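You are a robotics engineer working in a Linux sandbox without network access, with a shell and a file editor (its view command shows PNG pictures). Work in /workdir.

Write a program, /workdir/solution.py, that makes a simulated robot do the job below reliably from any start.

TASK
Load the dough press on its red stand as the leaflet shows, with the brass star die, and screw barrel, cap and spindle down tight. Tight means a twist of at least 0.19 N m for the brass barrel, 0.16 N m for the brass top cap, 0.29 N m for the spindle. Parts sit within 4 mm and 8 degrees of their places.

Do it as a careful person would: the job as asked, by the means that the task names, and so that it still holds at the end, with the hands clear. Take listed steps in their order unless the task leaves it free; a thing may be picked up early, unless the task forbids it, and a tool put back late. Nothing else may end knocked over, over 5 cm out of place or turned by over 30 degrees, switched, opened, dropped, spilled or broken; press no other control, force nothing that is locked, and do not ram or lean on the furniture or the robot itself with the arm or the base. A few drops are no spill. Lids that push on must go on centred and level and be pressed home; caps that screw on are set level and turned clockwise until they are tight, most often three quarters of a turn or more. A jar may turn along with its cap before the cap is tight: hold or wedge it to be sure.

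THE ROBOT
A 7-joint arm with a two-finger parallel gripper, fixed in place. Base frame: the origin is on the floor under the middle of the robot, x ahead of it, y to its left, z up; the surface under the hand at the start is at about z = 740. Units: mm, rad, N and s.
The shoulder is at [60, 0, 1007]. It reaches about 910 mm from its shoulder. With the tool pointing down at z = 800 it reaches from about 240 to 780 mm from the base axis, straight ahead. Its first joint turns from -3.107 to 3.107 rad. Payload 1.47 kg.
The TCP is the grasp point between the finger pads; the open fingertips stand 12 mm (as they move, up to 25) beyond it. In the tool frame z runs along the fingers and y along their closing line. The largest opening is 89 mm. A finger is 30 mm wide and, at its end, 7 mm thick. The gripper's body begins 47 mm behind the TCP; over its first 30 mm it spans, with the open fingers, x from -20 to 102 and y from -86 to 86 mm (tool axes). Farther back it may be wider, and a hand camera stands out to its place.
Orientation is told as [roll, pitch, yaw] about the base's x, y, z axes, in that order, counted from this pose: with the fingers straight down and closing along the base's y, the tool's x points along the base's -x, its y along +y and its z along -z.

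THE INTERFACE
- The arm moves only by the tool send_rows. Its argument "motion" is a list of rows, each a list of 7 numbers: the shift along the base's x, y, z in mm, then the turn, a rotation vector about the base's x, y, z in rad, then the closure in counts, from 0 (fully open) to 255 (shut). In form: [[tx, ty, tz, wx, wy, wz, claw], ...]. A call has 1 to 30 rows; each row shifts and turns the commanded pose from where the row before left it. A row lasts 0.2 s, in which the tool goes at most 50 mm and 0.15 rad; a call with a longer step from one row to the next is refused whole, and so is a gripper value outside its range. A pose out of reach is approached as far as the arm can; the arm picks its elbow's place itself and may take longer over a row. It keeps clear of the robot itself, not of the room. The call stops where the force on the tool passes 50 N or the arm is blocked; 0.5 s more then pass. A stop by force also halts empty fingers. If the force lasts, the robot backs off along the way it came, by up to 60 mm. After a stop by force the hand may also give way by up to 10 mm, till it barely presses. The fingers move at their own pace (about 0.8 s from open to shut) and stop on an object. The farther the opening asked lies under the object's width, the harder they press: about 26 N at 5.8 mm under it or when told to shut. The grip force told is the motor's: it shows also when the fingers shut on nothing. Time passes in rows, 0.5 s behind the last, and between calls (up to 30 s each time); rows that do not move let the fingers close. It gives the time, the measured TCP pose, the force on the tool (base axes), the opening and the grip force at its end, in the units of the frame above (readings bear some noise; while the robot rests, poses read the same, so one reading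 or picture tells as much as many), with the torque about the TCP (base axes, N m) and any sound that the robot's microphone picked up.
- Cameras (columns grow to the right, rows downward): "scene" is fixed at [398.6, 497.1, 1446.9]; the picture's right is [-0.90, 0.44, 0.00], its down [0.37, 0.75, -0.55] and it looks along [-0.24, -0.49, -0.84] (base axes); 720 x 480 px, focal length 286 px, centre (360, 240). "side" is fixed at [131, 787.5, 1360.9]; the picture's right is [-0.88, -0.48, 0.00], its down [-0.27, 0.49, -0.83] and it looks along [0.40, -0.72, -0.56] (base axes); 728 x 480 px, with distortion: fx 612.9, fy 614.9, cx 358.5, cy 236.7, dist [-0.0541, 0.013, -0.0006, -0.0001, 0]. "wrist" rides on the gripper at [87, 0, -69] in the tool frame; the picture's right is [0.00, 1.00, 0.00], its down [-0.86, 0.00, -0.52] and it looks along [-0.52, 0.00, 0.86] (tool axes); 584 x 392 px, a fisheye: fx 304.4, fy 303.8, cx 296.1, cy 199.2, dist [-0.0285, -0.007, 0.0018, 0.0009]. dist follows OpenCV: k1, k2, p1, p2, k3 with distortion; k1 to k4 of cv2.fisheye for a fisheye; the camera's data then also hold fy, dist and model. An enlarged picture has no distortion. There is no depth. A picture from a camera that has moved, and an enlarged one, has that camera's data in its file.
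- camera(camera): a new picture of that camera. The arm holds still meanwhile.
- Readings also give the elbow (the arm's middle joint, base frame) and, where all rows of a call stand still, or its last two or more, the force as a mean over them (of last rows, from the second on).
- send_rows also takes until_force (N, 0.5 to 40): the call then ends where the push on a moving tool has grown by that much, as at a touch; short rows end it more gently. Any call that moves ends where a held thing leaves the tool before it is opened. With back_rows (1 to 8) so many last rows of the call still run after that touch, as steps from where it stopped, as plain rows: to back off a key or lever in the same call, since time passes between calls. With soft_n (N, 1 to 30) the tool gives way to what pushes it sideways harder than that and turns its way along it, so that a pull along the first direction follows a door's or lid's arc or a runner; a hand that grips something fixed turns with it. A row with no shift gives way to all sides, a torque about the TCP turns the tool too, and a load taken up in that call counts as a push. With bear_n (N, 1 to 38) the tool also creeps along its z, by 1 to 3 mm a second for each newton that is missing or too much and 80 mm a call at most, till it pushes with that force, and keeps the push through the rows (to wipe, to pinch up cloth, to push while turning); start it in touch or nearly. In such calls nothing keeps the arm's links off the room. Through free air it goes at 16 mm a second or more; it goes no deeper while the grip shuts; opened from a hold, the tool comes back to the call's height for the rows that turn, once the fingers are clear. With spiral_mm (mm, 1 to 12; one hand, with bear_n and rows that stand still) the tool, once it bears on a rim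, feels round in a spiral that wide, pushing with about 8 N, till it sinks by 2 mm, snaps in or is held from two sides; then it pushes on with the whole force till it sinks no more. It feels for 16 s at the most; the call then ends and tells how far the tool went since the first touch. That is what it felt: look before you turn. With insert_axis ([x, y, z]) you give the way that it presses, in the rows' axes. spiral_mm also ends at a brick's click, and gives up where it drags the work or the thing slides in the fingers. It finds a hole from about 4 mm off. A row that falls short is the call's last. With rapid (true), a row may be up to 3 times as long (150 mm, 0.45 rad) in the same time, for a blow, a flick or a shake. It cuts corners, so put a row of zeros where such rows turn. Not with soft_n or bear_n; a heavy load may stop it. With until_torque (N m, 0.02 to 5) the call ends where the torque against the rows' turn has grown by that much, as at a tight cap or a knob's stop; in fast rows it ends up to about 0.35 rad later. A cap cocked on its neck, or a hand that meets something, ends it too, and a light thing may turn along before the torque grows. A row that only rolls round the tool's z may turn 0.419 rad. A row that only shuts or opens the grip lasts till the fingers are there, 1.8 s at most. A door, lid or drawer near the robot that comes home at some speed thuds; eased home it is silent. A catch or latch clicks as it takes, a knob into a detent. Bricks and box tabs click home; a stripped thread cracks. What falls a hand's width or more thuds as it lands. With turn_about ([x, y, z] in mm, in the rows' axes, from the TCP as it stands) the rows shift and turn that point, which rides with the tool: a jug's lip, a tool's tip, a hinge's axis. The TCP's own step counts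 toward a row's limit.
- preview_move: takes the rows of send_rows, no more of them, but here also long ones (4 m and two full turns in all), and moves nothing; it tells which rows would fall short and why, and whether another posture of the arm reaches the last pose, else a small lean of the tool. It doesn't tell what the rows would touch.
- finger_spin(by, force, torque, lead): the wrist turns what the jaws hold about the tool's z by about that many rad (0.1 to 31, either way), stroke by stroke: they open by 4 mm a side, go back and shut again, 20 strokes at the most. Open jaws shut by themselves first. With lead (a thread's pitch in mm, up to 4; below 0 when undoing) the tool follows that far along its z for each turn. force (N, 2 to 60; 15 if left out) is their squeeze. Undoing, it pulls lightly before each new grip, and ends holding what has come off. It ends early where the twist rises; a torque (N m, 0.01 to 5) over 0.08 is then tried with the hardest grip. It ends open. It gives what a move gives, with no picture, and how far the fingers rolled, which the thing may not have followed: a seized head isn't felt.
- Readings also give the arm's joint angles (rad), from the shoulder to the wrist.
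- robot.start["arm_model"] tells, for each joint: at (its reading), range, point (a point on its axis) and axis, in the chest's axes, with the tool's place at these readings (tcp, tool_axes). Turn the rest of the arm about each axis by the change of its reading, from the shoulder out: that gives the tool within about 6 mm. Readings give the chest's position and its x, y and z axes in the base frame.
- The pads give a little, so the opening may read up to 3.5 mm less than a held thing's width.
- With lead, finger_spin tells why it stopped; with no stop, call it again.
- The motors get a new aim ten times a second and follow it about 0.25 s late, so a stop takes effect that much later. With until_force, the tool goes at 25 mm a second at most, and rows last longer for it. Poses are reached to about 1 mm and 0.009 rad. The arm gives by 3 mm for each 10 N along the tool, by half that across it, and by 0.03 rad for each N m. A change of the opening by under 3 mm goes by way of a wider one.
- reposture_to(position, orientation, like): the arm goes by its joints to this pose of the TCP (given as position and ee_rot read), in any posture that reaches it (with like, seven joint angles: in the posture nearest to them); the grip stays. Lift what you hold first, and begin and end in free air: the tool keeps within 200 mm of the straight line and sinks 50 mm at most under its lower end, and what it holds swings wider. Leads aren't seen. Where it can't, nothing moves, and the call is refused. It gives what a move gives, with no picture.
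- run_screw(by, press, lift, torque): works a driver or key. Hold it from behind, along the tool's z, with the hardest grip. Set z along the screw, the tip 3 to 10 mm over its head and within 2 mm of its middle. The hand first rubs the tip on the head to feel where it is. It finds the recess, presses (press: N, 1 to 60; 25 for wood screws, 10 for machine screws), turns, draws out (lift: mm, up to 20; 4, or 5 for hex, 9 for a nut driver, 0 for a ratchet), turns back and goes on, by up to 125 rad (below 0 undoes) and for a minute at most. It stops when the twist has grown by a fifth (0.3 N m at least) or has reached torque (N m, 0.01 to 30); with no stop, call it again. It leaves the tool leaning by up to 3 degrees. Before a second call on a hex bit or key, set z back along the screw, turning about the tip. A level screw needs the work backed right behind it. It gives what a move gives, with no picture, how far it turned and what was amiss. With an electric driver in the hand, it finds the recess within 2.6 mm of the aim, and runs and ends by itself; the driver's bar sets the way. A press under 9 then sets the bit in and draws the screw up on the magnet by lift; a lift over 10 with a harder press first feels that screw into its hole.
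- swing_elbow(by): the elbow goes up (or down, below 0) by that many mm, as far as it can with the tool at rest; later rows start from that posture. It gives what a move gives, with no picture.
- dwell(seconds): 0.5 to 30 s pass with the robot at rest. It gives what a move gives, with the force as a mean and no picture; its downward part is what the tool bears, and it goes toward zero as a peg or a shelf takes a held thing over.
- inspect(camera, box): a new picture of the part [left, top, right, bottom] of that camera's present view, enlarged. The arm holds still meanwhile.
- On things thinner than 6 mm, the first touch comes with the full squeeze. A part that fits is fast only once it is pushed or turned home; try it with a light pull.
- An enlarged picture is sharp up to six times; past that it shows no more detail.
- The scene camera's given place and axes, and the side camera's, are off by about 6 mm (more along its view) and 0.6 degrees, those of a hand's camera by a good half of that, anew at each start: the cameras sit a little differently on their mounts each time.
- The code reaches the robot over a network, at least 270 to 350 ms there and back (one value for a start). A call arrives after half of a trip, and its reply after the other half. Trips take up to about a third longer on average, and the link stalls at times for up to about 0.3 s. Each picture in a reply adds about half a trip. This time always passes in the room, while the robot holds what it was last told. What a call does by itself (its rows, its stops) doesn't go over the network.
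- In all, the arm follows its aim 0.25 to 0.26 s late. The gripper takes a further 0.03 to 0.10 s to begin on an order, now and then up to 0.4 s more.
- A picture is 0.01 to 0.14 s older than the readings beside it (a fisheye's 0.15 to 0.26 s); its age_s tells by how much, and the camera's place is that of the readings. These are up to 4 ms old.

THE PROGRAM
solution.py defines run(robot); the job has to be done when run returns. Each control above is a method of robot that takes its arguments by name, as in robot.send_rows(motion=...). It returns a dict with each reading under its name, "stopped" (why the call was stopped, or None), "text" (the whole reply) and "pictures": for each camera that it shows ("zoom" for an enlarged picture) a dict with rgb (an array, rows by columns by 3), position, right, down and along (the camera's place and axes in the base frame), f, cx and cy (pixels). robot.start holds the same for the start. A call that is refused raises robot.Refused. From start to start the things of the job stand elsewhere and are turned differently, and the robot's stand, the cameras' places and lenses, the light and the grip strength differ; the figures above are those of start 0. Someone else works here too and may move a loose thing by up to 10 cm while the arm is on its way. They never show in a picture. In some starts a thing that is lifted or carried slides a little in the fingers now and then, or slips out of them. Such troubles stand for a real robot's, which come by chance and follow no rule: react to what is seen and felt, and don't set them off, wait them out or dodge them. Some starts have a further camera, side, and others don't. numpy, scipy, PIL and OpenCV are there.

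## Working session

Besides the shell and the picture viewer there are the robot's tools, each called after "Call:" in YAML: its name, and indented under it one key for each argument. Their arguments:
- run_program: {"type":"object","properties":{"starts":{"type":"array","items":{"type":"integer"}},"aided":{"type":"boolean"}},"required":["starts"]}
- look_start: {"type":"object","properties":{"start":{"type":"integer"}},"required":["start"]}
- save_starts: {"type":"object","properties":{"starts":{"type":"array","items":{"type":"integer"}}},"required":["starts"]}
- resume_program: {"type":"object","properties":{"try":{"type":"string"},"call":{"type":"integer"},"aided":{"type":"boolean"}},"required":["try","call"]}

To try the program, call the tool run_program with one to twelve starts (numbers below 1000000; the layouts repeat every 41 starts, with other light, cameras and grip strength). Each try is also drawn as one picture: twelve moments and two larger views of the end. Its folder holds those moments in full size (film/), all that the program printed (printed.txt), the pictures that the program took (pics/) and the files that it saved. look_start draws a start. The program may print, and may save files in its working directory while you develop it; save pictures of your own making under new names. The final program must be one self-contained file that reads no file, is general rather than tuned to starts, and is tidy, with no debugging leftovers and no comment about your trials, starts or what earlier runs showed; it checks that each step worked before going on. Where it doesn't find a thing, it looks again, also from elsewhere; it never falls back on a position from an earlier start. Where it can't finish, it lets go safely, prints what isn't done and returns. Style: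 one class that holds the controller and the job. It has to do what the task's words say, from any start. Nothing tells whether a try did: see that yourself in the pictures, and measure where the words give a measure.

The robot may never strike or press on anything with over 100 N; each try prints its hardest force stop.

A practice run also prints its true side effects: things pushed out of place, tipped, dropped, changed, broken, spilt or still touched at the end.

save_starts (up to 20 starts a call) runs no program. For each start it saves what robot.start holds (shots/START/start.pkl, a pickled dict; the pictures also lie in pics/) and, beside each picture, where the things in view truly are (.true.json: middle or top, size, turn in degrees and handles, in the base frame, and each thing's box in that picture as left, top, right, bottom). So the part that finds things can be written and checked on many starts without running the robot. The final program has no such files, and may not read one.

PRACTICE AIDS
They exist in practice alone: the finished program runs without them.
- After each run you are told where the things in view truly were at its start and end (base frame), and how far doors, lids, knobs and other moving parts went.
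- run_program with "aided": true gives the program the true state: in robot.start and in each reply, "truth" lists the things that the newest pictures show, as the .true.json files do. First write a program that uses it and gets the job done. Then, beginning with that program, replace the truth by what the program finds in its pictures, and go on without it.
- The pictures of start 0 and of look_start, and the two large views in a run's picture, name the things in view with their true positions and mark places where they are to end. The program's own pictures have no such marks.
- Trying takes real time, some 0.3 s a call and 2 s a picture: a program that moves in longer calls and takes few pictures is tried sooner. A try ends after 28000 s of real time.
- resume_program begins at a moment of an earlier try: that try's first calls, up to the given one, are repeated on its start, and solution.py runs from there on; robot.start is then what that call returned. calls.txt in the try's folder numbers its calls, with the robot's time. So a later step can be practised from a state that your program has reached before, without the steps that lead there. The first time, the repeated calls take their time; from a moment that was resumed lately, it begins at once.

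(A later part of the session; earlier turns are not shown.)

```bash
cd /workdir; ls; wc -l src/*; cat mk.sh; cat lg.sh
```

```text
base.py
col.py
dev.py
he1.npy
lg.sh
log.txt
lst.py
m1.npy
meas.py
mech.py
mech_head.py
mk.sh
mont.py
par.sh
pics
refine.py
runs
sh.sh
shots
solution.py
src
src_bak_0
start0
state3.pkl
t.py
t2.py
t3.py
t4.py
t5.py
t6.py
t7.py
t8.py
v
x_spin.py
zm.py
  117 src/a_geom.py
  140 src/b_shapes.py
  218 src/c_view.py
  230 src/d_find.py
  121 src/e_hand.py
  186 src/f_plan.py
  634 src/g_job.py
 1646 total
#!/bin/bash
# ./mk.sh = dev build, ./mk.sh final = stripped build
cd /workdir
if [ "$1" = final ]; then cat src/[a-g]_*.py | grep -v '#DEV' | cat -s > /tmp/s.py; python - <<'P'
import re
t=open('/tmp/s.py').read()
t=re.sub(r'\n\n(?=(class |def |@|# -----))', '\n\n\n', t)
t=re.sub(r'(# -{20,}[^\n]*\n)\n\n', r'\1\n', t)
open('/workdir/solution.py','w').write(t)
P
else cat src/[a-g]_*.py > solution.py; fi
python -c "import solution"; rm -f log.txt; wc -l solution.py
#!/bin/bash
# condensed log of a run: ./lg.sh NNN [start]
for d in /workdir/runs/$1_start${2:-*}; do echo "=== $d"; python - $d/log.txt <<'P'
import sys,re
t=open(sys.argv[1]).read()
t=re.sub(r' steady \[[^]]*\]',lambda m:' S%.2f'%(sum(eval(m.group(0)[8:]))/5),t)
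t=t.replace('; the commanded pose is now the measured one','').replace('brass ','').replace('star ','').replace('white ','').replace('top ','').replace(' roll ',' ')
seen={}
inj=False
for l in t.splitlines():
    if l.startswith('  ') and ':' in l:
        v=re.findall(r'(-?\d\.\d\d):(-?\d\.\d\d)|S(\d\.\d\d)',l); print('  wind',v[0][0],' '.join(b[2:] or 'S'+c for a,b,c in v)); l=re.sub(r'^[^a-zT]*(S\d\.\d\d[^a-zT]*)*','',l)
    if l.startswith('TRUTH') and 'spindle' not in l: continue
    if l.startswith('TRUTH'): 
        print('  yaws',{k:v[2] for k,v in eval(l[6:]).items()}); continue
    if l.startswith('INJECT'): inj=True
    if l.startswith('STOP') and 'left the tool' in l and inj: continue
    if l.startswith('MISHAP') and 'slipped' in l and inj: inj=False; continue
    if l.startswith('examine'):
        s=float(re.search(r'sup (\S+)',l).group(1)); e=re.findall(r'\[([^]]*)\]',l)[-1].split()
        try:
            if s>0.7 and max(abs(float(x)) for x in e[:3])<1.6 and float(e[3].split('/')[1])<20: continue
        except: pass
        l=re.sub(r'\[[^]]*\] ','',l,count=1)
    if l.startswith('pregrasp'):
        e=re.findall(r'\[([^]]*)\]',l)[-1].split()
        try:
            if max(abs(float(x)) for x in e[:3])<1.6 and float(l.split()[-1])>.7: continue
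        except: pass
    if l.startswith('gripped') or l.startswith('elbow') or l.startswith('neck') and float(l.split(']')[1].split()[0])>.93: continue
    if l.startswith('grasp'):
        w=l.split()
        if float(w[2])<1.4 and float(w[4])<.5 and w[8]=='None': continue
    if l.startswith('held'):
        e=re.findall(r'\[([^]]*)\]',l); 
        try:
            if max(abs(float(x)) for x in e[-1].split()[:3])<1.6 and max(abs(float(x)) for x in e[0].split())<2 and float(l.split()[2])>.6: continue
        except: pass
    if l.startswith('set on') and abs(float(l.split()[3]))<1.9: continue
    if l.startswith('on press') and re.search(r'col 0\.[0-4]',l) and re.search(r'sup 0\.[0-6]',l): continue
    if l.startswith('examine') and re.search(r'col 0\.[0-3]',l): continue
    if l.startswith('on press') and float(re.search(r'sup (\S+)',l).group(1))>.8 and float(re.search(r'tilt (\S+)',l).group(1))<3: continue
    if l.startswith('spin') and 'torque asked' in l:
        if 17.5<float(l.split()[1])<20.5: continue
    if l.startswith('thread 4.5 rise 0.'): continue
    if l.startswith('spiral'): l=l.split('stopped')[0]
    if l.startswith('LOADED') and 'spindle' not in l: continue
    key=re.sub(r'[-\d. \[\]]+','',l); seen[key]=seen.get(key,0)+1
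    if seen[key]>3 and not l.startswith(('held','grasp','set')): continue
    print(re.sub(r' +',' ',l)[:170])
P
done
```

```bash
cd /workdir; cat src/a_geom.py src/b_shapes.py
```

```text
"""Loads the dough press: die, barrel, dough, piston, cap and spindle, in the leaflet's order.

Parts are found by colour in the hand camera's pictures and then measured by fitting their
outlines to the edges in close views. Units are mm, rad, N and N m, in the base frame.
"""
from dataclasses import dataclass, replace
from functools import cache
from heapq import heappop, heappush
from itertools import count, product

import cv2
import numpy as np
from scipy import ndimage
from scipy.optimize import least_squares
from scipy.spatial.transform import Rotation

UP = np.array([0.0, 0.0, 1.0])
TOOL_DOWN = np.diag([-1.0, 1.0, -1.0])
TABLE = 740.0


# ---------------------------------------------------------------- geometry

def norm(v):
    return float(np.linalg.norm(v))


def unit(v):
    v = np.asarray(v, float)
    return v / np.maximum(np.linalg.norm(v, axis=-1, keepdims=True), 1e-9)


def wrap(angle):
    return (angle + np.pi) % (2 * np.pi) - np.pi


def turn(vector):
    return Rotation.from_rotvec(vector).as_matrix()


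def turn_vector(matrix):
    return Rotation.from_matrix(matrix).as_rotvec()


def heading(angle):
    return np.array([np.cos(angle), np.sin(angle), 0.0])


def angle_between(a, b):
    return float(np.arctan2(norm(np.cross(a, b)), np.dot(a, b)))


def swing(a, b):
    """The shortest turn that takes direction a to direction b, as a rotation vector."""
    axis = np.cross(a, b)
    if norm(axis) < 1e-9:
        axis = np.cross(a, [0.6, 0.8, 0.0])
    return unit(axis) * angle_between(a, b)


def ground_grid(centre, half, cell):
    steps = np.arange(-half, half + 1e-6, cell)
    return np.dstack([*np.meshgrid(centre[0] + steps, centre[1] + steps, indexing="ij"), np.zeros((len(steps),) * 2)])


def tool_axes(yaw, back=UP):
    """The tool's axes at this yaw, with its back leaning towards the given direction."""
    return turn(swing(UP, unit(back))) @ turn(UP * yaw) @ TOOL_DOWN


def yaw_and_lean(axes):
    lean = swing(UP, -axes[:, 2])
    level = turn(-lean) @ axes @ TOOL_DOWN
    return float(np.arctan2(level[1, 0], level[0, 0])), lean


@dataclass
class Pose:
    """A place and a set of axes. A part's place is the middle of its foot, its z its own axis."""
    p: np.ndarray
    R: np.ndarray

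    @property
    def axis(self):
        return self.R[:, 2]

    @property
    def tilt(self):
        return angle_between(self.axis, UP)

    def at(self, local):
        return self.p + np.asarray(local, float) @ self.R.T

    def along(self, height):
        return self.p + self.axis * height

    def local(self, points):
        return (np.asarray(points, float) - self.p) @ self.R

    def shifted(self, shift):
        return Pose(self.p + shift, self.R)

    def turned(self, vector, about):
        rotation = turn(vector)
        return Pose(about + rotation @ (self.p - about), rotation @ self.R)

    def inverse(self):
        return Pose(-self.p @ self.R, self.R.T)

    def __matmul__(self, other):
        return Pose(self.at(other.p), self.R @ other.R)


def upright(place):
    return Pose(np.array(place, float), np.eye(3))


# ---------------------------------------------------------------- the parts' shapes

class Turned:
    """A body of revolution: its section, the circles that show as edges and its plain walls.

    A circle that is listed several times counts that much more in a fit.
    """
    CELL = 0.25

    def __init__(self, section, rings, walls, place=None):
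        self.rings, self.walls = rings, walls
        self.place = place or upright([0, 0, 0])
        self.section = np.array(section, float)
        self.low = self.section[:, 1].min() - 1
        size = (self.section.max(0) - [0, self.low]) / self.CELL + 8
        solid = np.zeros((int(size[1]), int(size[0])), np.uint8)
        cv2.fillPoly(solid, [np.round((self.section - [0, self.low]) / self.CELL).astype(np.int32)], 1)
        self.solid = cv2.erode(solid, np.ones((5, 5), np.uint8)) > 0

    def holds(self, points):
        q = self.place.local(points)
        row = np.clip((q[..., 2] - self.low) / self.CELL, 0, self.solid.shape[0] - 1).astype(int)
        col = np.clip(np.hypot(q[..., 0], q[..., 1]) / self.CELL, 0, self.solid.shape[1] - 1).astype(int)
        return self.solid[row, col]

    def edges(self, eye, spacing):
        """Points on the rings and on the walls' outlines as seen from eye, and their tangents."""
        eye = self.place.local(eye)
        points, tangents = [], []
        for radius, height in self.rings:
            a = np.linspace(0, 2 * np.pi, max(int(2 * np.pi * radius / spacing), 8), endpoint=False)
            points.append(np.c_[radius * np.cos(a), radius * np.sin(a), np.full(len(a), height)])
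            tangents.append(np.c_[-np.sin(a), np.cos(a), np.zeros(len(a))])
        away = np.hypot(eye[0], eye[1])
        for radius, low, high in self.walls:
            if away > 2 * radius:
                seen = (high - low) * away / norm(eye)
                heights = np.linspace(low, high, int(seen / spacing) + 3)[1:-1]
                for side in (-1, 1):
                    foot = radius * heading(np.arctan2(eye[1], eye[0]) + side * np.arccos(radius / away))
                    points.append(foot + np.outer(heights, UP))
                    tangents.append(np.tile(UP, (len(heights), 1)))
        return self.place.at(np.vstack(points)), np.vstack(tangents) @ self.place.R.T

    def skin(self, spacing):
        """Points all over the surface."""
        points = []
        for a, b in zip(self.section, np.roll(self.section, -1, 0)):
            for radius, height in np.linspace(a, b, int(norm(b - a) / spacing) + 1, endpoint=False):
                if radius > 0:
                    angles = np.linspace(0, 2 * np.pi, int(2 * np.pi * radius / spacing) + 4, endpoint=False)
                    points += [radius * heading(angle) + UP * height for angle in angles]
        return self.place.at(points)


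class Shape:
    """A part, made of bodies of revolution. The last one has the colour, and its middle is the mark.

    stable are the tilts at which the part stays when it is set down, askew those on an edge.
    """
    SIGHT = np.r_[np.arange(1.0, 12.0), np.arange(12.0, 100.0, 2.5)]

    def __init__(self, name, *bodies, colour="gold", stable=(), askew=()):
        self.name, self.bodies, self.colour, self.stable, self.askew = name, bodies, colour, stable, askew
        self.skin = np.vstack([body.skin(4.0) for body in bodies])
        self.height = self.skin[:, 2].max()
        self.radius = np.hypot(self.skin[:, 0], self.skin[:, 1]).max()
        self.middle = UP * self.height / 2
        self.reach = np.linalg.norm(self.skin - self.middle, axis=1).max()
        self.coloured = bodies[-1].skin(4.0)
        self.mark = (self.coloured.min(0) + self.coloured.max(0)) / 2

    def resting(self, place, floor, axes):
        """The pose with these axes that has its mark over place and its lowest point on floor."""
        foot = place - axes @ self.mark
        return Pose(np.r_[foot[:2], floor - (self.skin @ axes[2]).min()], axes)

    def resting_poses(self, place, floor, tilts):
        """The ways it may lie at this place with these tilts."""
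        poses = []
        for tilt in tilts:
            ways = int(np.ceil(2 * np.pi * np.sin(tilt) * self.reach / 7 + 1e-6)) if len(self.bodies) == 1 else 32
            for angle in np.arange(ways) * 2 * np.pi / ways:
                poses.append(self.resting(place, floor, turn(UP * angle) @ turn([0, tilt, 0])))
        return poses

    def outline(self, pose, eye, spacing):
        """The edge points that the part itself doesn't hide from eye, in its own frame."""
        eye = pose.local(eye)
        points, tangents = map(np.vstack, zip(*(body.edges(eye, spacing) for body in self.bodies)))
        sight = points[:, None] + unit(eye - points)[:, None] * self.SIGHT[:, None]
        seen = ~np.any([body.holds(sight).any(1) for body in self.bodies], axis=0)
        return points[seen], tangents[seen]


class Spindle(Shape):
    @staticmethod
    def in_post(pose):
        return pose.tilt < 0.3 and pose.p[2] < TABLE + 25

    def outline(self, pose, eye, spacing):
        points, tangents = super().outline(pose, eye, spacing)
        seen = points[:, 2] > (42 if self.in_post(pose) else -1)
        return points[seen], tangents[seen]


NECK = Shape("neck", Turned(
    [(19, -8), (25.2, -8), (25.2, 11.3), (24.55, 12), (19.9, 12), (19, 11.1)],
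    rings=[(24.55, 12), (19.9, 12)], walls=[]))
DIE = Shape("brass star die", Turned(
    [(0, 0), (18, 0), (18, 4), (23.5, 4), (23.5, 11.4), (22.9, 12), (0, 12)],
    rings=[(23.2, 12), (23.6, 4.3), (18, 0)], walls=[(23.5, 4, 12)]),
    stable=(0, 1.57, np.pi), askew=(0.22, 0.45))
BARREL = Shape("brass barrel", Turned(
    [(25.7, 0), (29.3, 0), (29.3, 21), (25, 25), (25, 94), (22, 94), (22, 18), (25.7, 18)],
    rings=[(24.2, 94), (21.8, 94), (25.3, 82.3), (25.3, 25.2), (29.5, 0.5), (25.7, 0)],
    walls=[(25, 26, 92), (29.6, 0, 20)]),
    stable=(0, 1.63, np.pi), askew=(0.12, 0.25))
DOUGH = Shape("dough roll", Turned(
    [(0, 0), (15.5, 0), (19, 4), (19, 44), (15.5, 48), (0, 48)],
    rings=[(15.4, 48), (18.7, 43.8), (18.8, 4), (15.4, 0)], walls=[(18.9, 4, 44)]),
    colour="yellow", stable=(0, 1.57), askew=(0.25,))
PISTON = Shape("white piston", Turned(
    [(0, 0), (20.5, 0), (20.5, 12), (8, 12), (8, 26), (0, 26)],
    rings=[(20.1, 12), (20.1, 0.5), (7.7, 25.7)], walls=[(20.4, 0, 12), (8, 12, 26)]),
    colour="white", stable=(0, 1.57, 2.3), askew=(0.22, 0.45, np.pi))
CAP = Shape("brass top cap", Turned(
    [(25.6, 0), (28.8, 0), (28.8, 17), (11, 17), (11, 25), (6.3, 25), (6.3, 12), (25.6, 12)],
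    rings=[(28.2, 17), (28.9, 0.5), (11.1, 25.1), (7.3, 25.2), (11.8, 17), (25.7, 0)], walls=[(29.2, 0, 17)]),
    stable=(0, 1.57, np.pi), askew=(0.17, 0.34, 2.72))
POST = Turned([(0, 0), (18, 0), (18, 40), (0, 40)], rings=[], walls=[])
SPINDLE = Spindle("spindle", Turned(
    [(0, 0), (4.8, 0), (5.8, 1.5), (5.8, 74), (9, 74), (9, 92), (0, 92)],
    rings=[(8.5, 91.5), (9.1, 74.1)] + 4 * [(5.6, 1)], walls=[(5.85, 3, 73)]), Turned(
    [(0, -32), (7, -32), (8, -31), (8, 31), (7, 32), (0, 32)],
    rings=[(7.1, -31.5), (7.1, 31.5)], walls=[(7.9, -31, -9), (7.9, 9, 31)],
    place=Pose(UP * 83, turn([np.pi / 2, 0, 0]))),
    colour="dark", stable=(0, 1.53))
```

```bash
cd /workdir; cat src/c_view.py
```

```text
# ---------------------------------------------------------------- pictures

MOUNT_SPREAD = np.array([4.0, 4.0, 4.0, 0.007, 0.007, 0.007])


class Lens:
    """A camera's place and optics. mount is the hand camera's measured offset, kept up to date."""

    def __init__(self, picture, mount=None):
        self.given = Pose(np.array(picture["position"], float),
                          np.array([picture[key] for key in ("right", "down", "along")], float).T)
        self.mount = np.zeros(6) if mount is None else mount
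        self.focal = np.array([picture["f"], picture.get("fy", picture["f"])], float)
        self.centre = np.array([picture["cx"], picture["cy"]], float)
        self.model, self.dist = picture.get("model"), picture.get("dist")
        self.size = np.array(picture["rgb"].shape[1::-1])

    @property
    def pose(self):
        return self.given @ Pose(self.mount[:3], turn(self.mount[3:]))

    def pixel(self, local):
        x, y, z = np.moveaxis(local, -1, 0)
        k = self.dist
        if self.model == "fisheye":
            off = np.hypot(x, y) + 1e-9
            t = np.arctan2(off, z)
            scale = t * (1 + k[0] * t ** 2 + k[1] * t ** 4 + k[2] * t ** 6 + k[3] * t ** 8) / off
            scale = np.where(t < 1.3, scale, 1e3 / off)
        else:
            scale = 1 / np.maximum(z, 1e-3)
            if self.model:
                r2 = np.minimum((x * x + y * y) * scale ** 2, 2.0)
                scale = scale * (1 + k[0] * r2 + k[1] * r2 ** 2)
        return self.centre + self.focal * np.stack([x * scale, y * scale], -1)

    def project(self, points):
        return self.pixel(self.pose.local(points))

    def shows(self, pixels, margin=2):
        return np.all((pixels >= margin) & (pixels <= self.size - 1 - margin), axis=-1)

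    def scale(self, point):
        """Pixels to the mm at this point."""
        probe = point + unit(np.cross(point - self.given.p, self.given.R[:, 1]))
        return norm(self.project(probe) - self.project(point))


def sample(image, pixels):
    """The image at these pixels, which come as rows by columns by 2."""
    pixels = np.clip(pixels, -9, 9999).astype(np.float32)
    return cv2.remap(image, pixels[..., 0], pixels[..., 1], cv2.INTER_LINEAR, borderMode=cv2.BORDER_REPLICATE)


def ramp(values, start, end):
    return np.clip((values - start) / (end - start), 0, 1).astype(np.float32)


def grow(image, cells):
    return cv2.dilate(image, cv2.getStructuringElement(cv2.MORPH_ELLIPSE, (2 * cells + 1,) * 2))


def hue_of(tone):
    """How far red exceeds green, and green exceeds blue."""
    return np.stack([tone[..., 2] / 1.5, tone[..., 1] - tone[..., 2] / 3], -1)


class View(Lens):
    """A picture as a tone of lightness, yellowness and redness, so that a change of colour outweighs a shadow."""
    BINS = 8

    def __init__(self, picture, mount=None, blur=1.2):
        super().__init__(picture, mount)
        self.rgb = picture["rgb"]  #DEV
        smooth = cv2.GaussianBlur(picture["rgb"].astype(np.float32), (0, 0), blur)
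        red, green, blue = cv2.split(np.log(smooth + 20))
        self.tone = np.dstack([(red + green + blue) / 3, (red + green) / 2 - blue, 1.5 * (red - green)])

    def edge_maps(self, low, high, step):
        """For each direction, how surely an edge runs that way nearby, in every step-th pixel from low to high."""
        cols, rows = (np.clip(np.arange(a, b), 0, size - 1) for a, b, size in zip(low, high, self.size))
        tone = self.tone[np.ix_(rows, cols)]
        if step > 1:
            tone = cv2.GaussianBlur(tone, (0, 0), 0.4 * step)[::step, ::step]
        gx, gy = (cv2.Sobel(tone, cv2.CV_32F, *order) / 8 for order in ((1, 0), (0, 1)))
        xx, xy, yy = (gx * gx).sum(2), (gx * gy).sum(2), (gy * gy).sum(2)
        strength = np.sqrt(np.hypot(xx - yy, 2 * xy))
        direction = np.arctan2(2 * xy, xx - yy) / 2
        here, across = np.dstack(np.indices(strength.shape)[::-1]), np.dstack([np.cos(direction), np.sin(direction)])
        crest = (strength >= sample(strength, here + across)) & (strength >= sample(strength, here - across))
        sure = ramp(strength, 0.01, 0.05) * crest
        maps = []
        for k in range(self.BINS):
            own = sure * ramp(np.abs(wrap(2 * direction - 2 * np.pi * k / self.BINS)), 1.12, 0.42)
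            maps.append(np.max([own, 0.92 * grow(own, 1), 0.68 * grow(own, 2)], axis=0))
        return maps

    def outline(self, shape, pose, spacing, hidden=None):
        """The shape's edge points in this view: in its own frame, in pixels, and their normals."""
        points, tangents = shape.outline(pose, self.pose.p, spacing)
        keep = self.shows(self.project(pose.at(points)))
        if hidden:
            keep &= ~hidden(pose.at(points), self.pose.p)
        points, tangents = points[keep], tangents[keep]
        pixels = self.project(pose.at(points))
        run = unit(self.project(pose.at(points + 0.2 * tangents)) - pixels)
        return points, pixels, np.c_[run[:, 1], -run[:, 0]]

    def nearest_edges(self, pixels, normals, reach):
        """How far along each normal the likeliest edge lies, and how sure that edge is."""
        steps = np.arange(-np.ceil(reach) - 1, np.ceil(reach) + 1.1, 0.5)
        line = pixels[:, None] + normals[:, None] * steps[:, None]
        beside = 1.5 * normals[:, None, ::-1] * [1, -1]
        before, on, after = (sample(self.tone, line + side * beside) for side in (-1, 0, 1))
        slope = np.linalg.norm(np.gradient(before + on + after, axis=1), axis=2) * 2 / 3
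        drift = np.linalg.norm(after - before, axis=2) / 3
        inner = slope[:, 1:-1]
        crest = (inner >= slope[:, :-2]) & (inner > slope[:, 2:]) & (inner > 1.8 * drift[:, 1:-1])
        merit = crest * inner / (inner + 0.04) * np.exp(-(steps[1:-1] / reach) ** 2)
        rows, best = np.arange(len(pixels)), merit.argmax(1) + 1
        left, top, right = (slope[rows, best + k] for k in (-1, 0, 1))
        offset = steps[best] + 0.25 * np.clip((right - left) / np.maximum(2 * top - left - right, 1e-9), -1, 1)
        sure = np.clip((top - 0.006) / 0.014, 0, 1) * crest[rows, best - 1]
        return offset, sure


@dataclass
class Fit:
    """A measured pose, with the share of its outline that the pictures bear out, and that outline's length."""
    pose: Pose
    support: float = 0.0
    length: float = 0.0

    @property
    def merit(self):
        return (self.support - 0.25) * np.sqrt(self.length)


def fit_outline(shape, pose, views, reaches=(3, 2, 1.2, 0.8, 0.5), level=False, hidden=None, ties=(), mount=None):
    """Moves the pose till the shape's outline lies on the edges in all views.

    With level, the shape's axis stays as it is. Ties (height on the axis, place, direction, play) keep a
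    point of the shape near a place in one direction. With mount, the hand camera's offset is fitted too.
    """
    spread = np.r_[[30.0] * 3, [1e-5 if level else 0.5] * 2, 0.5, MOUNT_SPREAD]
    unknowns = 6 if mount is None else 12
    for reach in reaches:
        rows, misses, weights, limits, agreed, lengths = [], [], [], [], [], []
        centre = pose.at(shape.middle)
        for view in views:
            scale = view.scale(centre)
            points, pixels, normals = view.outline(shape, pose, 1.5, hidden)
            if len(points) < 8:
                return Fit(pose)
            offset, sure = view.nearest_edges(pixels, normals, max(reach * scale, 2.0))
            camera, world = view.pose, pose.at(points)
            local = camera.local(world)
            pull = np.stack([((view.pixel(local + d) - pixels) * normals).sum(1) for d in np.eye(3) * 0.05], 1) * 20
            push = pull @ camera.R.T
            rows.append(np.c_[push, np.cross(world - centre, push), -pull, -np.cross(local, pull)][:, :unknowns])
            misses.append(offset)
            weights.append(sure)
            limits.append(np.full(len(offset), max(0.4 * reach * scale, 0.7)))
            agreed.append(np.mean(sure * (np.abs(offset) < max(0.5 * scale, 1.4))))
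            lengths.append(1.5 * len(points))
        for height, place, direction, play in ties:
            rows.append(np.r_[direction, np.cross(pose.along(height) - centre, direction)][None] / play)
            misses.append([(place - pose.along(height)) @ direction / play])
            weights.append([25.0])
            limits.append([4.0])
        jacobian, miss, weight, limit = np.vstack(rows), *map(np.concatenate, (misses, weights, limits))
        prior = np.zeros(unknowns) if mount is None else np.r_[np.zeros(6), -mount]
        stiffness = np.diag(25 / spread[:unknowns] ** 2)
        change = np.zeros(unknowns)
        for _ in range(4):
            trust = weight / (1 + ((miss - jacobian @ change) / limit) ** 2)
            weighted = jacobian.T * trust
            change = np.linalg.solve(weighted @ jacobian + stiffness, weighted @ miss + stiffness @ prior)
        rotation = turn(change[3:6])
        pose = Pose(centre + change[:3] + rotation @ (pose.p - centre), rotation @ pose.R)
        if mount is not None:
            mount += change[6:]
    return Fit(pose, float(np.mean(sorted(agreed)[len(views) // 3:])), float(np.mean(lengths)))


def search_outline(shape, guesses, views, span, rises=(0,), keep=3, hidden=None, others=()):
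    """Slides each guessed pose sideways by up to span and up by rises; gives the best matching poses.

    The edges of the others, given as (shape, pose), don't count.
    """
    shifts = np.vstack([ground_grid([0, 0], span, 1) + UP * rise for rise in rises])
    centre = np.mean([guess.at(shape.middle) for guess in guesses], axis=0)
    scores = np.zeros((len(guesses), *shifts.shape[:2]), np.float32)
    for view in views:
        scale = view.scale(centre)
        step = max(1, int(round(0.8 * scale)))
        slides = (view.project(centre + shifts) - view.project(centre)) / step
        half = int(np.abs(slides).max()) + 1
        outlines = [view.outline(shape, guess, 3.5, hidden)[1:] for guess in guesses]
        shown = np.vstack([pixels for pixels, _ in outlines]).astype(int)
        if not len(shown):
            continue
        low = shown.min(0) - (half + 4) * step
        maps = view.edge_maps(low, shown.max(0) + (half + 5) * step, step)
        for other in others:
            for pixel in (view.outline(*other, 1.0)[1] - low) / step:
                for layer in maps:
                    cv2.circle(layer, np.round(pixel).astype(int), 2, 0, -1)
        for score, (pixels, normals) in zip(scores, outlines):
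            bins = np.round(np.arctan2(normals[:, 1], normals[:, 0]) * view.BINS / np.pi).astype(int) % view.BINS
            votes = np.zeros((2 * half + 1,) * 2, np.float32)
            for (col, row), k in zip(np.round((pixels - low) / step).astype(int), bins):
                votes += maps[k][row - half:row + half + 1, col - half:col + half + 1]
            score += (sample(votes, slides + half) - 0.2 * len(bins)) / np.sqrt(len(bins) + 1)
    scores = scores.reshape(len(guesses), -1)
    return [guesses[k].shifted(shifts.reshape(-1, 3)[scores[k].argmax()]) for k in np.argsort(-scores.max(1))[:keep]]
```

```bash
cd /workdir; cat src/d_find.py
```

```text
# ---------------------------------------------------------------- finding things in wide pictures

PLATE_TOP = TABLE + 62
PLATE = np.array([36.0, 60.0])
SLIGHT_TILT = 0.05


def on_plane(view, image, grid, height, outside=0.0):
    """The image laid out on the level plane at this height."""
    pixels = view.project(grid + UP * height)
    flat = sample(image, pixels)
    flat[~view.shows(pixels)] = outside
    return flat


def peaks(score, grid, apart, least):
    """The places where the score has a summit, the highest first, as (score, place)."""
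    size = 2 * int(apart / (grid[1, 0, 0] - grid[0, 0, 0])) + 1
    rows, cols = np.nonzero((score >= ndimage.maximum_filter(score, size)) & (score > least))
    found = []
    for k in np.argsort(-score[rows, cols]):
        place = grid[rows[k], cols[k]]
        if all(norm(place - other) > apart for _, other in found):
            found.append((float(score[rows[k], cols[k]]), place))
    return found


def redness(view):
    red, yellow = cv2.split(hue_of(view.tone))
    return ramp(red - 0.8 * np.maximum(yellow, 0), 0.15, 0.35)


def wood_hue(views):
    return np.median(np.vstack([hue_of(view.tone[::8, ::8]).reshape(-1, 2) for view in views]), axis=0)


def colour_map(view, colour, wood):
    """How far each pixel has this colour. Hues count from the table's, which takes out the colour cast."""
    red, yellow = cv2.split(hue_of(view.tone) - wood)
    light = view.tone[..., 0] - np.median(view.tone[::8, ::8, 0])
    if colour == "gold":
        return ramp(yellow - 0.5 * red, 0.15, 0.3) * ramp(yellow, 0.1, 0.25)
    if colour == "yellow":
        return ramp(yellow - 1.5 * red, 0.45, 0.6) * ramp(yellow, 0.42, 0.55)
    if colour == "white":
        return ramp(np.hypot(red + 0.18, (yellow + 0.24) * 0.7), 0.14, 0.08) * ramp(light, -0.8, -0.5)
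    return ramp(0.8 * red - yellow, 0.06, 0.11) * ramp(np.abs(red - 0.04), 0.19, 0.12) * ramp(light, -0.05, -0.25)


def neck_scores(view, grid):
    """For each place, how much it looks like a ring on a red plate."""
    cell = grid[1, 0, 0] - grid[0, 0, 0]
    off = np.linalg.norm(ground_grid([0, 0], cell * (40 // cell), cell), axis=2)

    def mean(image, where):
        return cv2.filter2D(image, -1, (where / where.sum()).astype(np.float32))

    red = redness(view)
    plate, top = on_plane(view, red, grid, PLATE_TOP), on_plane(view, red, grid, PLATE_TOP + NECK.height, 1.0)
    return mean(plate, np.abs(off - 35) < 4) * (1 - mean(top, np.abs(off - 22.3) < 2.6)) * (0.6 + 0.4 * mean(top, off < 14))


def plate_scores(view, place, yaws):
    """For each yaw, how well the red patch round this place matches the stand's top plate."""
    local = ground_grid([0, 0], 78, 2)
    red = on_plane(view, redness(view), local + place * [1, 1, 0], PLATE_TOP)
    scores = []
    for yaw in yaws:
        beyond = (np.abs(local @ turn(UP * yaw))[..., :2] - PLATE).max(2)
        inside = (beyond < -2) & (np.linalg.norm(local, axis=2) > 31)
        scores.append(red[inside].mean() - 0.6 * red[(beyond > 3) & (beyond < 14)].mean())
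    return np.array(scores)


def stand_candidates(views):
    """Where the stand may be, the likeliest first, as (score, place of the neck's foot)."""
    grid = ground_grid([200, 0], 780, 3)
    found = []
    for view in views:
        for score, place in peaks(neck_scores(view, grid), grid, 50, 0.15)[:6]:
            found.append((score * plate_scores(view, place, np.arange(24) * np.pi / 24).max(), place + UP * PLATE_TOP))
    merged = []
    for _, place in sorted(found, key=lambda entry: -entry[0]):
        if all(norm(place - other) > 40 for _, other in merged):
            merged.append((sum(score for score, other in found if norm(place - other) < 40), place))
    return sorted(merged, key=lambda entry: -entry[0])


def locate_neck(place, views, mount):
    """Fits the neck's place and the hand camera's offset together, from each view's own sighting."""
    sightings = []
    for view in views:
        guesses = [upright(place + unit(place - view.pose.p) * farther) for farther in range(-18, 19, 3)]
        fits = [fit_outline(NECK, guess, [view], (1.5, 1, 0.6, 0.5), level=True)
                for guess in search_outline(NECK, guesses, [view], 18, keep=4)]
        fit = max(fits, key=lambda fit: fit.support)
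        sightings.append((view.pose.local(fit.pose.along(NECK.height)), fit.support ** 4))

    def misses(values):
        mount[:] = values[3:]
        seen = []
        for view, (sighted, weight) in zip(views, sightings):
            top = view.pose.local(values[:3] + UP * NECK.height)
            seen += [*(weight * np.cross(unit(top), sighted) / 0.2), weight * (norm(top) - norm(sighted)) / 3]
        return np.r_[seen, (values[2] - PLATE_TOP) / 3, mount / MOUNT_SPREAD]

    values = least_squares(misses, np.r_[place, mount], x_scale=np.r_[1, 1, 1, MOUNT_SPREAD], loss="soft_l1").x
    mount[:] = values[3:]
    return fit_outline(NECK, upright(values[:3]), views, (1, 0.6, 0.5, 0.5), level=True, mount=mount)


def views_of(shape, centre, views):
    """The views that show most of a part at this place."""
    return [view for view in views if view.shows(view.project(centre), 0.3 * shape.reach * view.scale(centre))]


def identify(shape, place, views, floor, hidden=None, known=()):
    """The pose near place that best explains the views, among the known ones and the ways the part may rest."""
    guesses = shape.resting_poses(place, floor, shape.stable + shape.askew)
    ranked = search_outline(shape, guesses, views, 18, range(-1, 13, 2), None, hidden)
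    guesses = [*known, *ranked[:5]]
    if known:
        guesses += [next(guess for guess in ranked if abs(guess.tilt - tilt) < 0.01) for tilt in shape.stable]
    return max((fit_outline(shape, guess, views, hidden=hidden) for guess in guesses), key=lambda fit: fit.merit)


def identify_anyhow(shape, place, views, hidden, others, wood):
    """The best pose near place at any tilt and height, for a part that has fallen onto or against the others."""
    poses, fits = shape.resting_poses(place, TABLE, np.linspace(0, np.pi, 13)), []
    for rise in (-16, 0, 16):
        guesses = [pose.shifted(place + UP * rise - pose.at(shape.mark)) for pose in poses]
        fits += [fit_outline(shape, guess, views, hidden=hidden)
                 for guess in search_outline(shape, guesses, views, 24, range(-8, 9, 2), 6, hidden, others)]
    return max(fits, key=lambda fit: fit.merit * colour_share(shape, fit.pose, views, wood, hidden) ** 2)


def fit_held(shape, thought, height, tool, view, hidden):
    """The part's pose in the fingers. It may have slid between the pads, and pitched about their closing line.

    One picture tells its distance poorly, so a slide across the fingers is believed only where it clearly shows.
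    """
    pinch, (sideways, closing, _) = thought.along(height), tool.R.T
    between = [(h, thought.along(h), closing, 0.7) for h in (0, shape.height)]
    pitched = [thought.turned(closing * pitch, pinch) for pitch in np.arange(-0.6, 0.61, 0.05)]

    def best(guesses, ties, keep):
        guesses = [thought] + search_outline(shape, guesses, [view], 4, range(-18, 4), keep, hidden)
        fits = [fit_outline(shape, guess, [view], (2, 1.2, 0.8, 0.5), hidden=hidden, ties=ties) for guess in guesses]
        return max(fits, key=lambda fit: fit.support - 0.005 * norm(fit.pose.along(height) - pinch)
                   - 0.3 * angle_between(fit.pose.axis, thought.axis))

    ties = between + [(height, pinch, sideways, 1.0)]
    fit = best(pitched, ties, 3)
    log(f'held tied {fit.support:.2f} {np.degrees(angle_between(fit.pose.axis, thought.axis)):.1f}', end=' ')  #DEV
    if fit.support < 0.88:
        slid = best([pose.shifted(sideways * by) for pose in pitched for by in range(-15, 16, 5)], between, 8)
        log(f'slid {slid.support:.2f} {np.degrees(angle_between(slid.pose.axis, thought.axis)):.1f} {(slid.pose.along(height) - pinch) @ sideways:.1f}', end=' ')  #DEV
        if slid.support > fit.support + 0.06 and abs((slid.pose.along(height) - pinch) @ sideways) > 2:
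            return slid
    if angle_between(fit.pose.axis, thought.axis) < SLIGHT_TILT:
        guess = fit.pose.turned(swing(fit.pose.axis, thought.axis), fit.pose.along(height))
        level = fit_outline(shape, guess, [view], (1.2, 0.8, 0.5), level=True, hidden=hidden, ties=ties[2:])
        log(f'level {level.support:.2f}', end=' ')  #DEV
        if level.support > fit.support - 0.04:
            return level
    return fit


def colour_share(shape, pose, views, wood, hidden=None):
    """How much of the part that can be seen has its colour, in the view with the least glare."""
    shares = [0.0]
    for view in views:
        points = pose.at(shape.mark + 0.85 * (shape.coloured - shape.mark))
        points = points[~hidden(points, view.pose.p)] if hidden else points
        if len(points):
            shares.append(float(sample(colour_map(view, shape.colour, wood), view.project(points)[None]).mean()))
    return max(shares)


def colour_spots(shape, views, wood, grid, floor, known):
    """Places with the part's colour, the best first, leaving out what the known things explain."""
    maps = [colour_map(view, shape.colour, wood) for view in views]
    for view, image in zip(views, maps):
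        for points in known:
            pixels = view.project(points)
            if view.shows(pixels).any():
                cv2.fillConvexPoly(image, cv2.convexHull(pixels.astype(np.int32)), 0)
    spread = 0.45 * np.linalg.norm(shape.coloured - shape.mark, axis=1).max() / (grid[1, 0, 0] - grid[0, 0, 0])
    spots = []
    for height in {5 * round(pose.at(shape.mark)[2] / 5 + 1) for pose in shape.resting_poses(UP, floor, shape.stable)}:
        layers = np.array([on_plane(view, image, grid, height, np.nan) for view, image in zip(views, maps)])
        seen, layers = np.isfinite(layers).sum(0), np.nan_to_num(layers)
        agreed = (layers.max(0) * layers.sum(0) / np.maximum(seen, 1) * (seen > 1)).astype(np.float32)
        score = cv2.GaussianBlur(agreed, (0, 0), spread) - 0.9 * cv2.GaussianBlur(agreed, (0, 0), 2.2 * spread)
        spots += [(value, place + UP * height) for value, place in peaks(score, grid, 20, 0.03)]
    places = []
    for _, place in sorted(spots, key=lambda spot: -spot[0]):
        if all(norm((place - other)[:2]) > 18 for other in places):
            places.append(place)
    return places


def best_sighting(shape, views, wood, spots):
    """The pose that suits the part best in outline and colour, from the spots (place, floor), or None."""
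    best, best_merit = None, 0.0
    for place, floor in spots:
        near = views_of(shape, place, views)
        if len(near) > 1:
            fit = identify(shape, place, near, floor)
            share = colour_share(shape, fit.pose, near, wood)
            if fit.support > 0.45 and share > 0.4 and fit.merit * share > best_merit:
                best, best_merit = fit.pose, fit.merit * share
                if fit.support * share > 0.7:
                    break
    return best


def table_maps(views, grid, wood):
    """For each place on the table: how strong an edge most views show there, and whether they show bare wood."""
    strips = []
    for strip in np.array_split(grid, 16):
        flats = np.array([on_plane(view, view.tone, strip, TABLE + 5, np.nan) for view in views])
        edges = np.sqrt(sum((slope ** 2).sum(3) for slope in np.gradient(flats, axis=(1, 2))))
        layers = np.stack([edges, np.linalg.norm(hue_of(flats) - wood, axis=3)], -1)
        strips.append(np.ma.median(np.ma.masked_invalid(layers), axis=0).filled(9.0))
    edge, tint = cv2.split(np.vstack(strips))
    rough = ramp(edge / (grid[1, 0, 0] - grid[0, 0, 0]), 0.03, 0.06)
    return rough, (cv2.blur(rough, (5, 5)) < 0.15) & (cv2.blur(tint, (5, 5)) < 0.17)
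```

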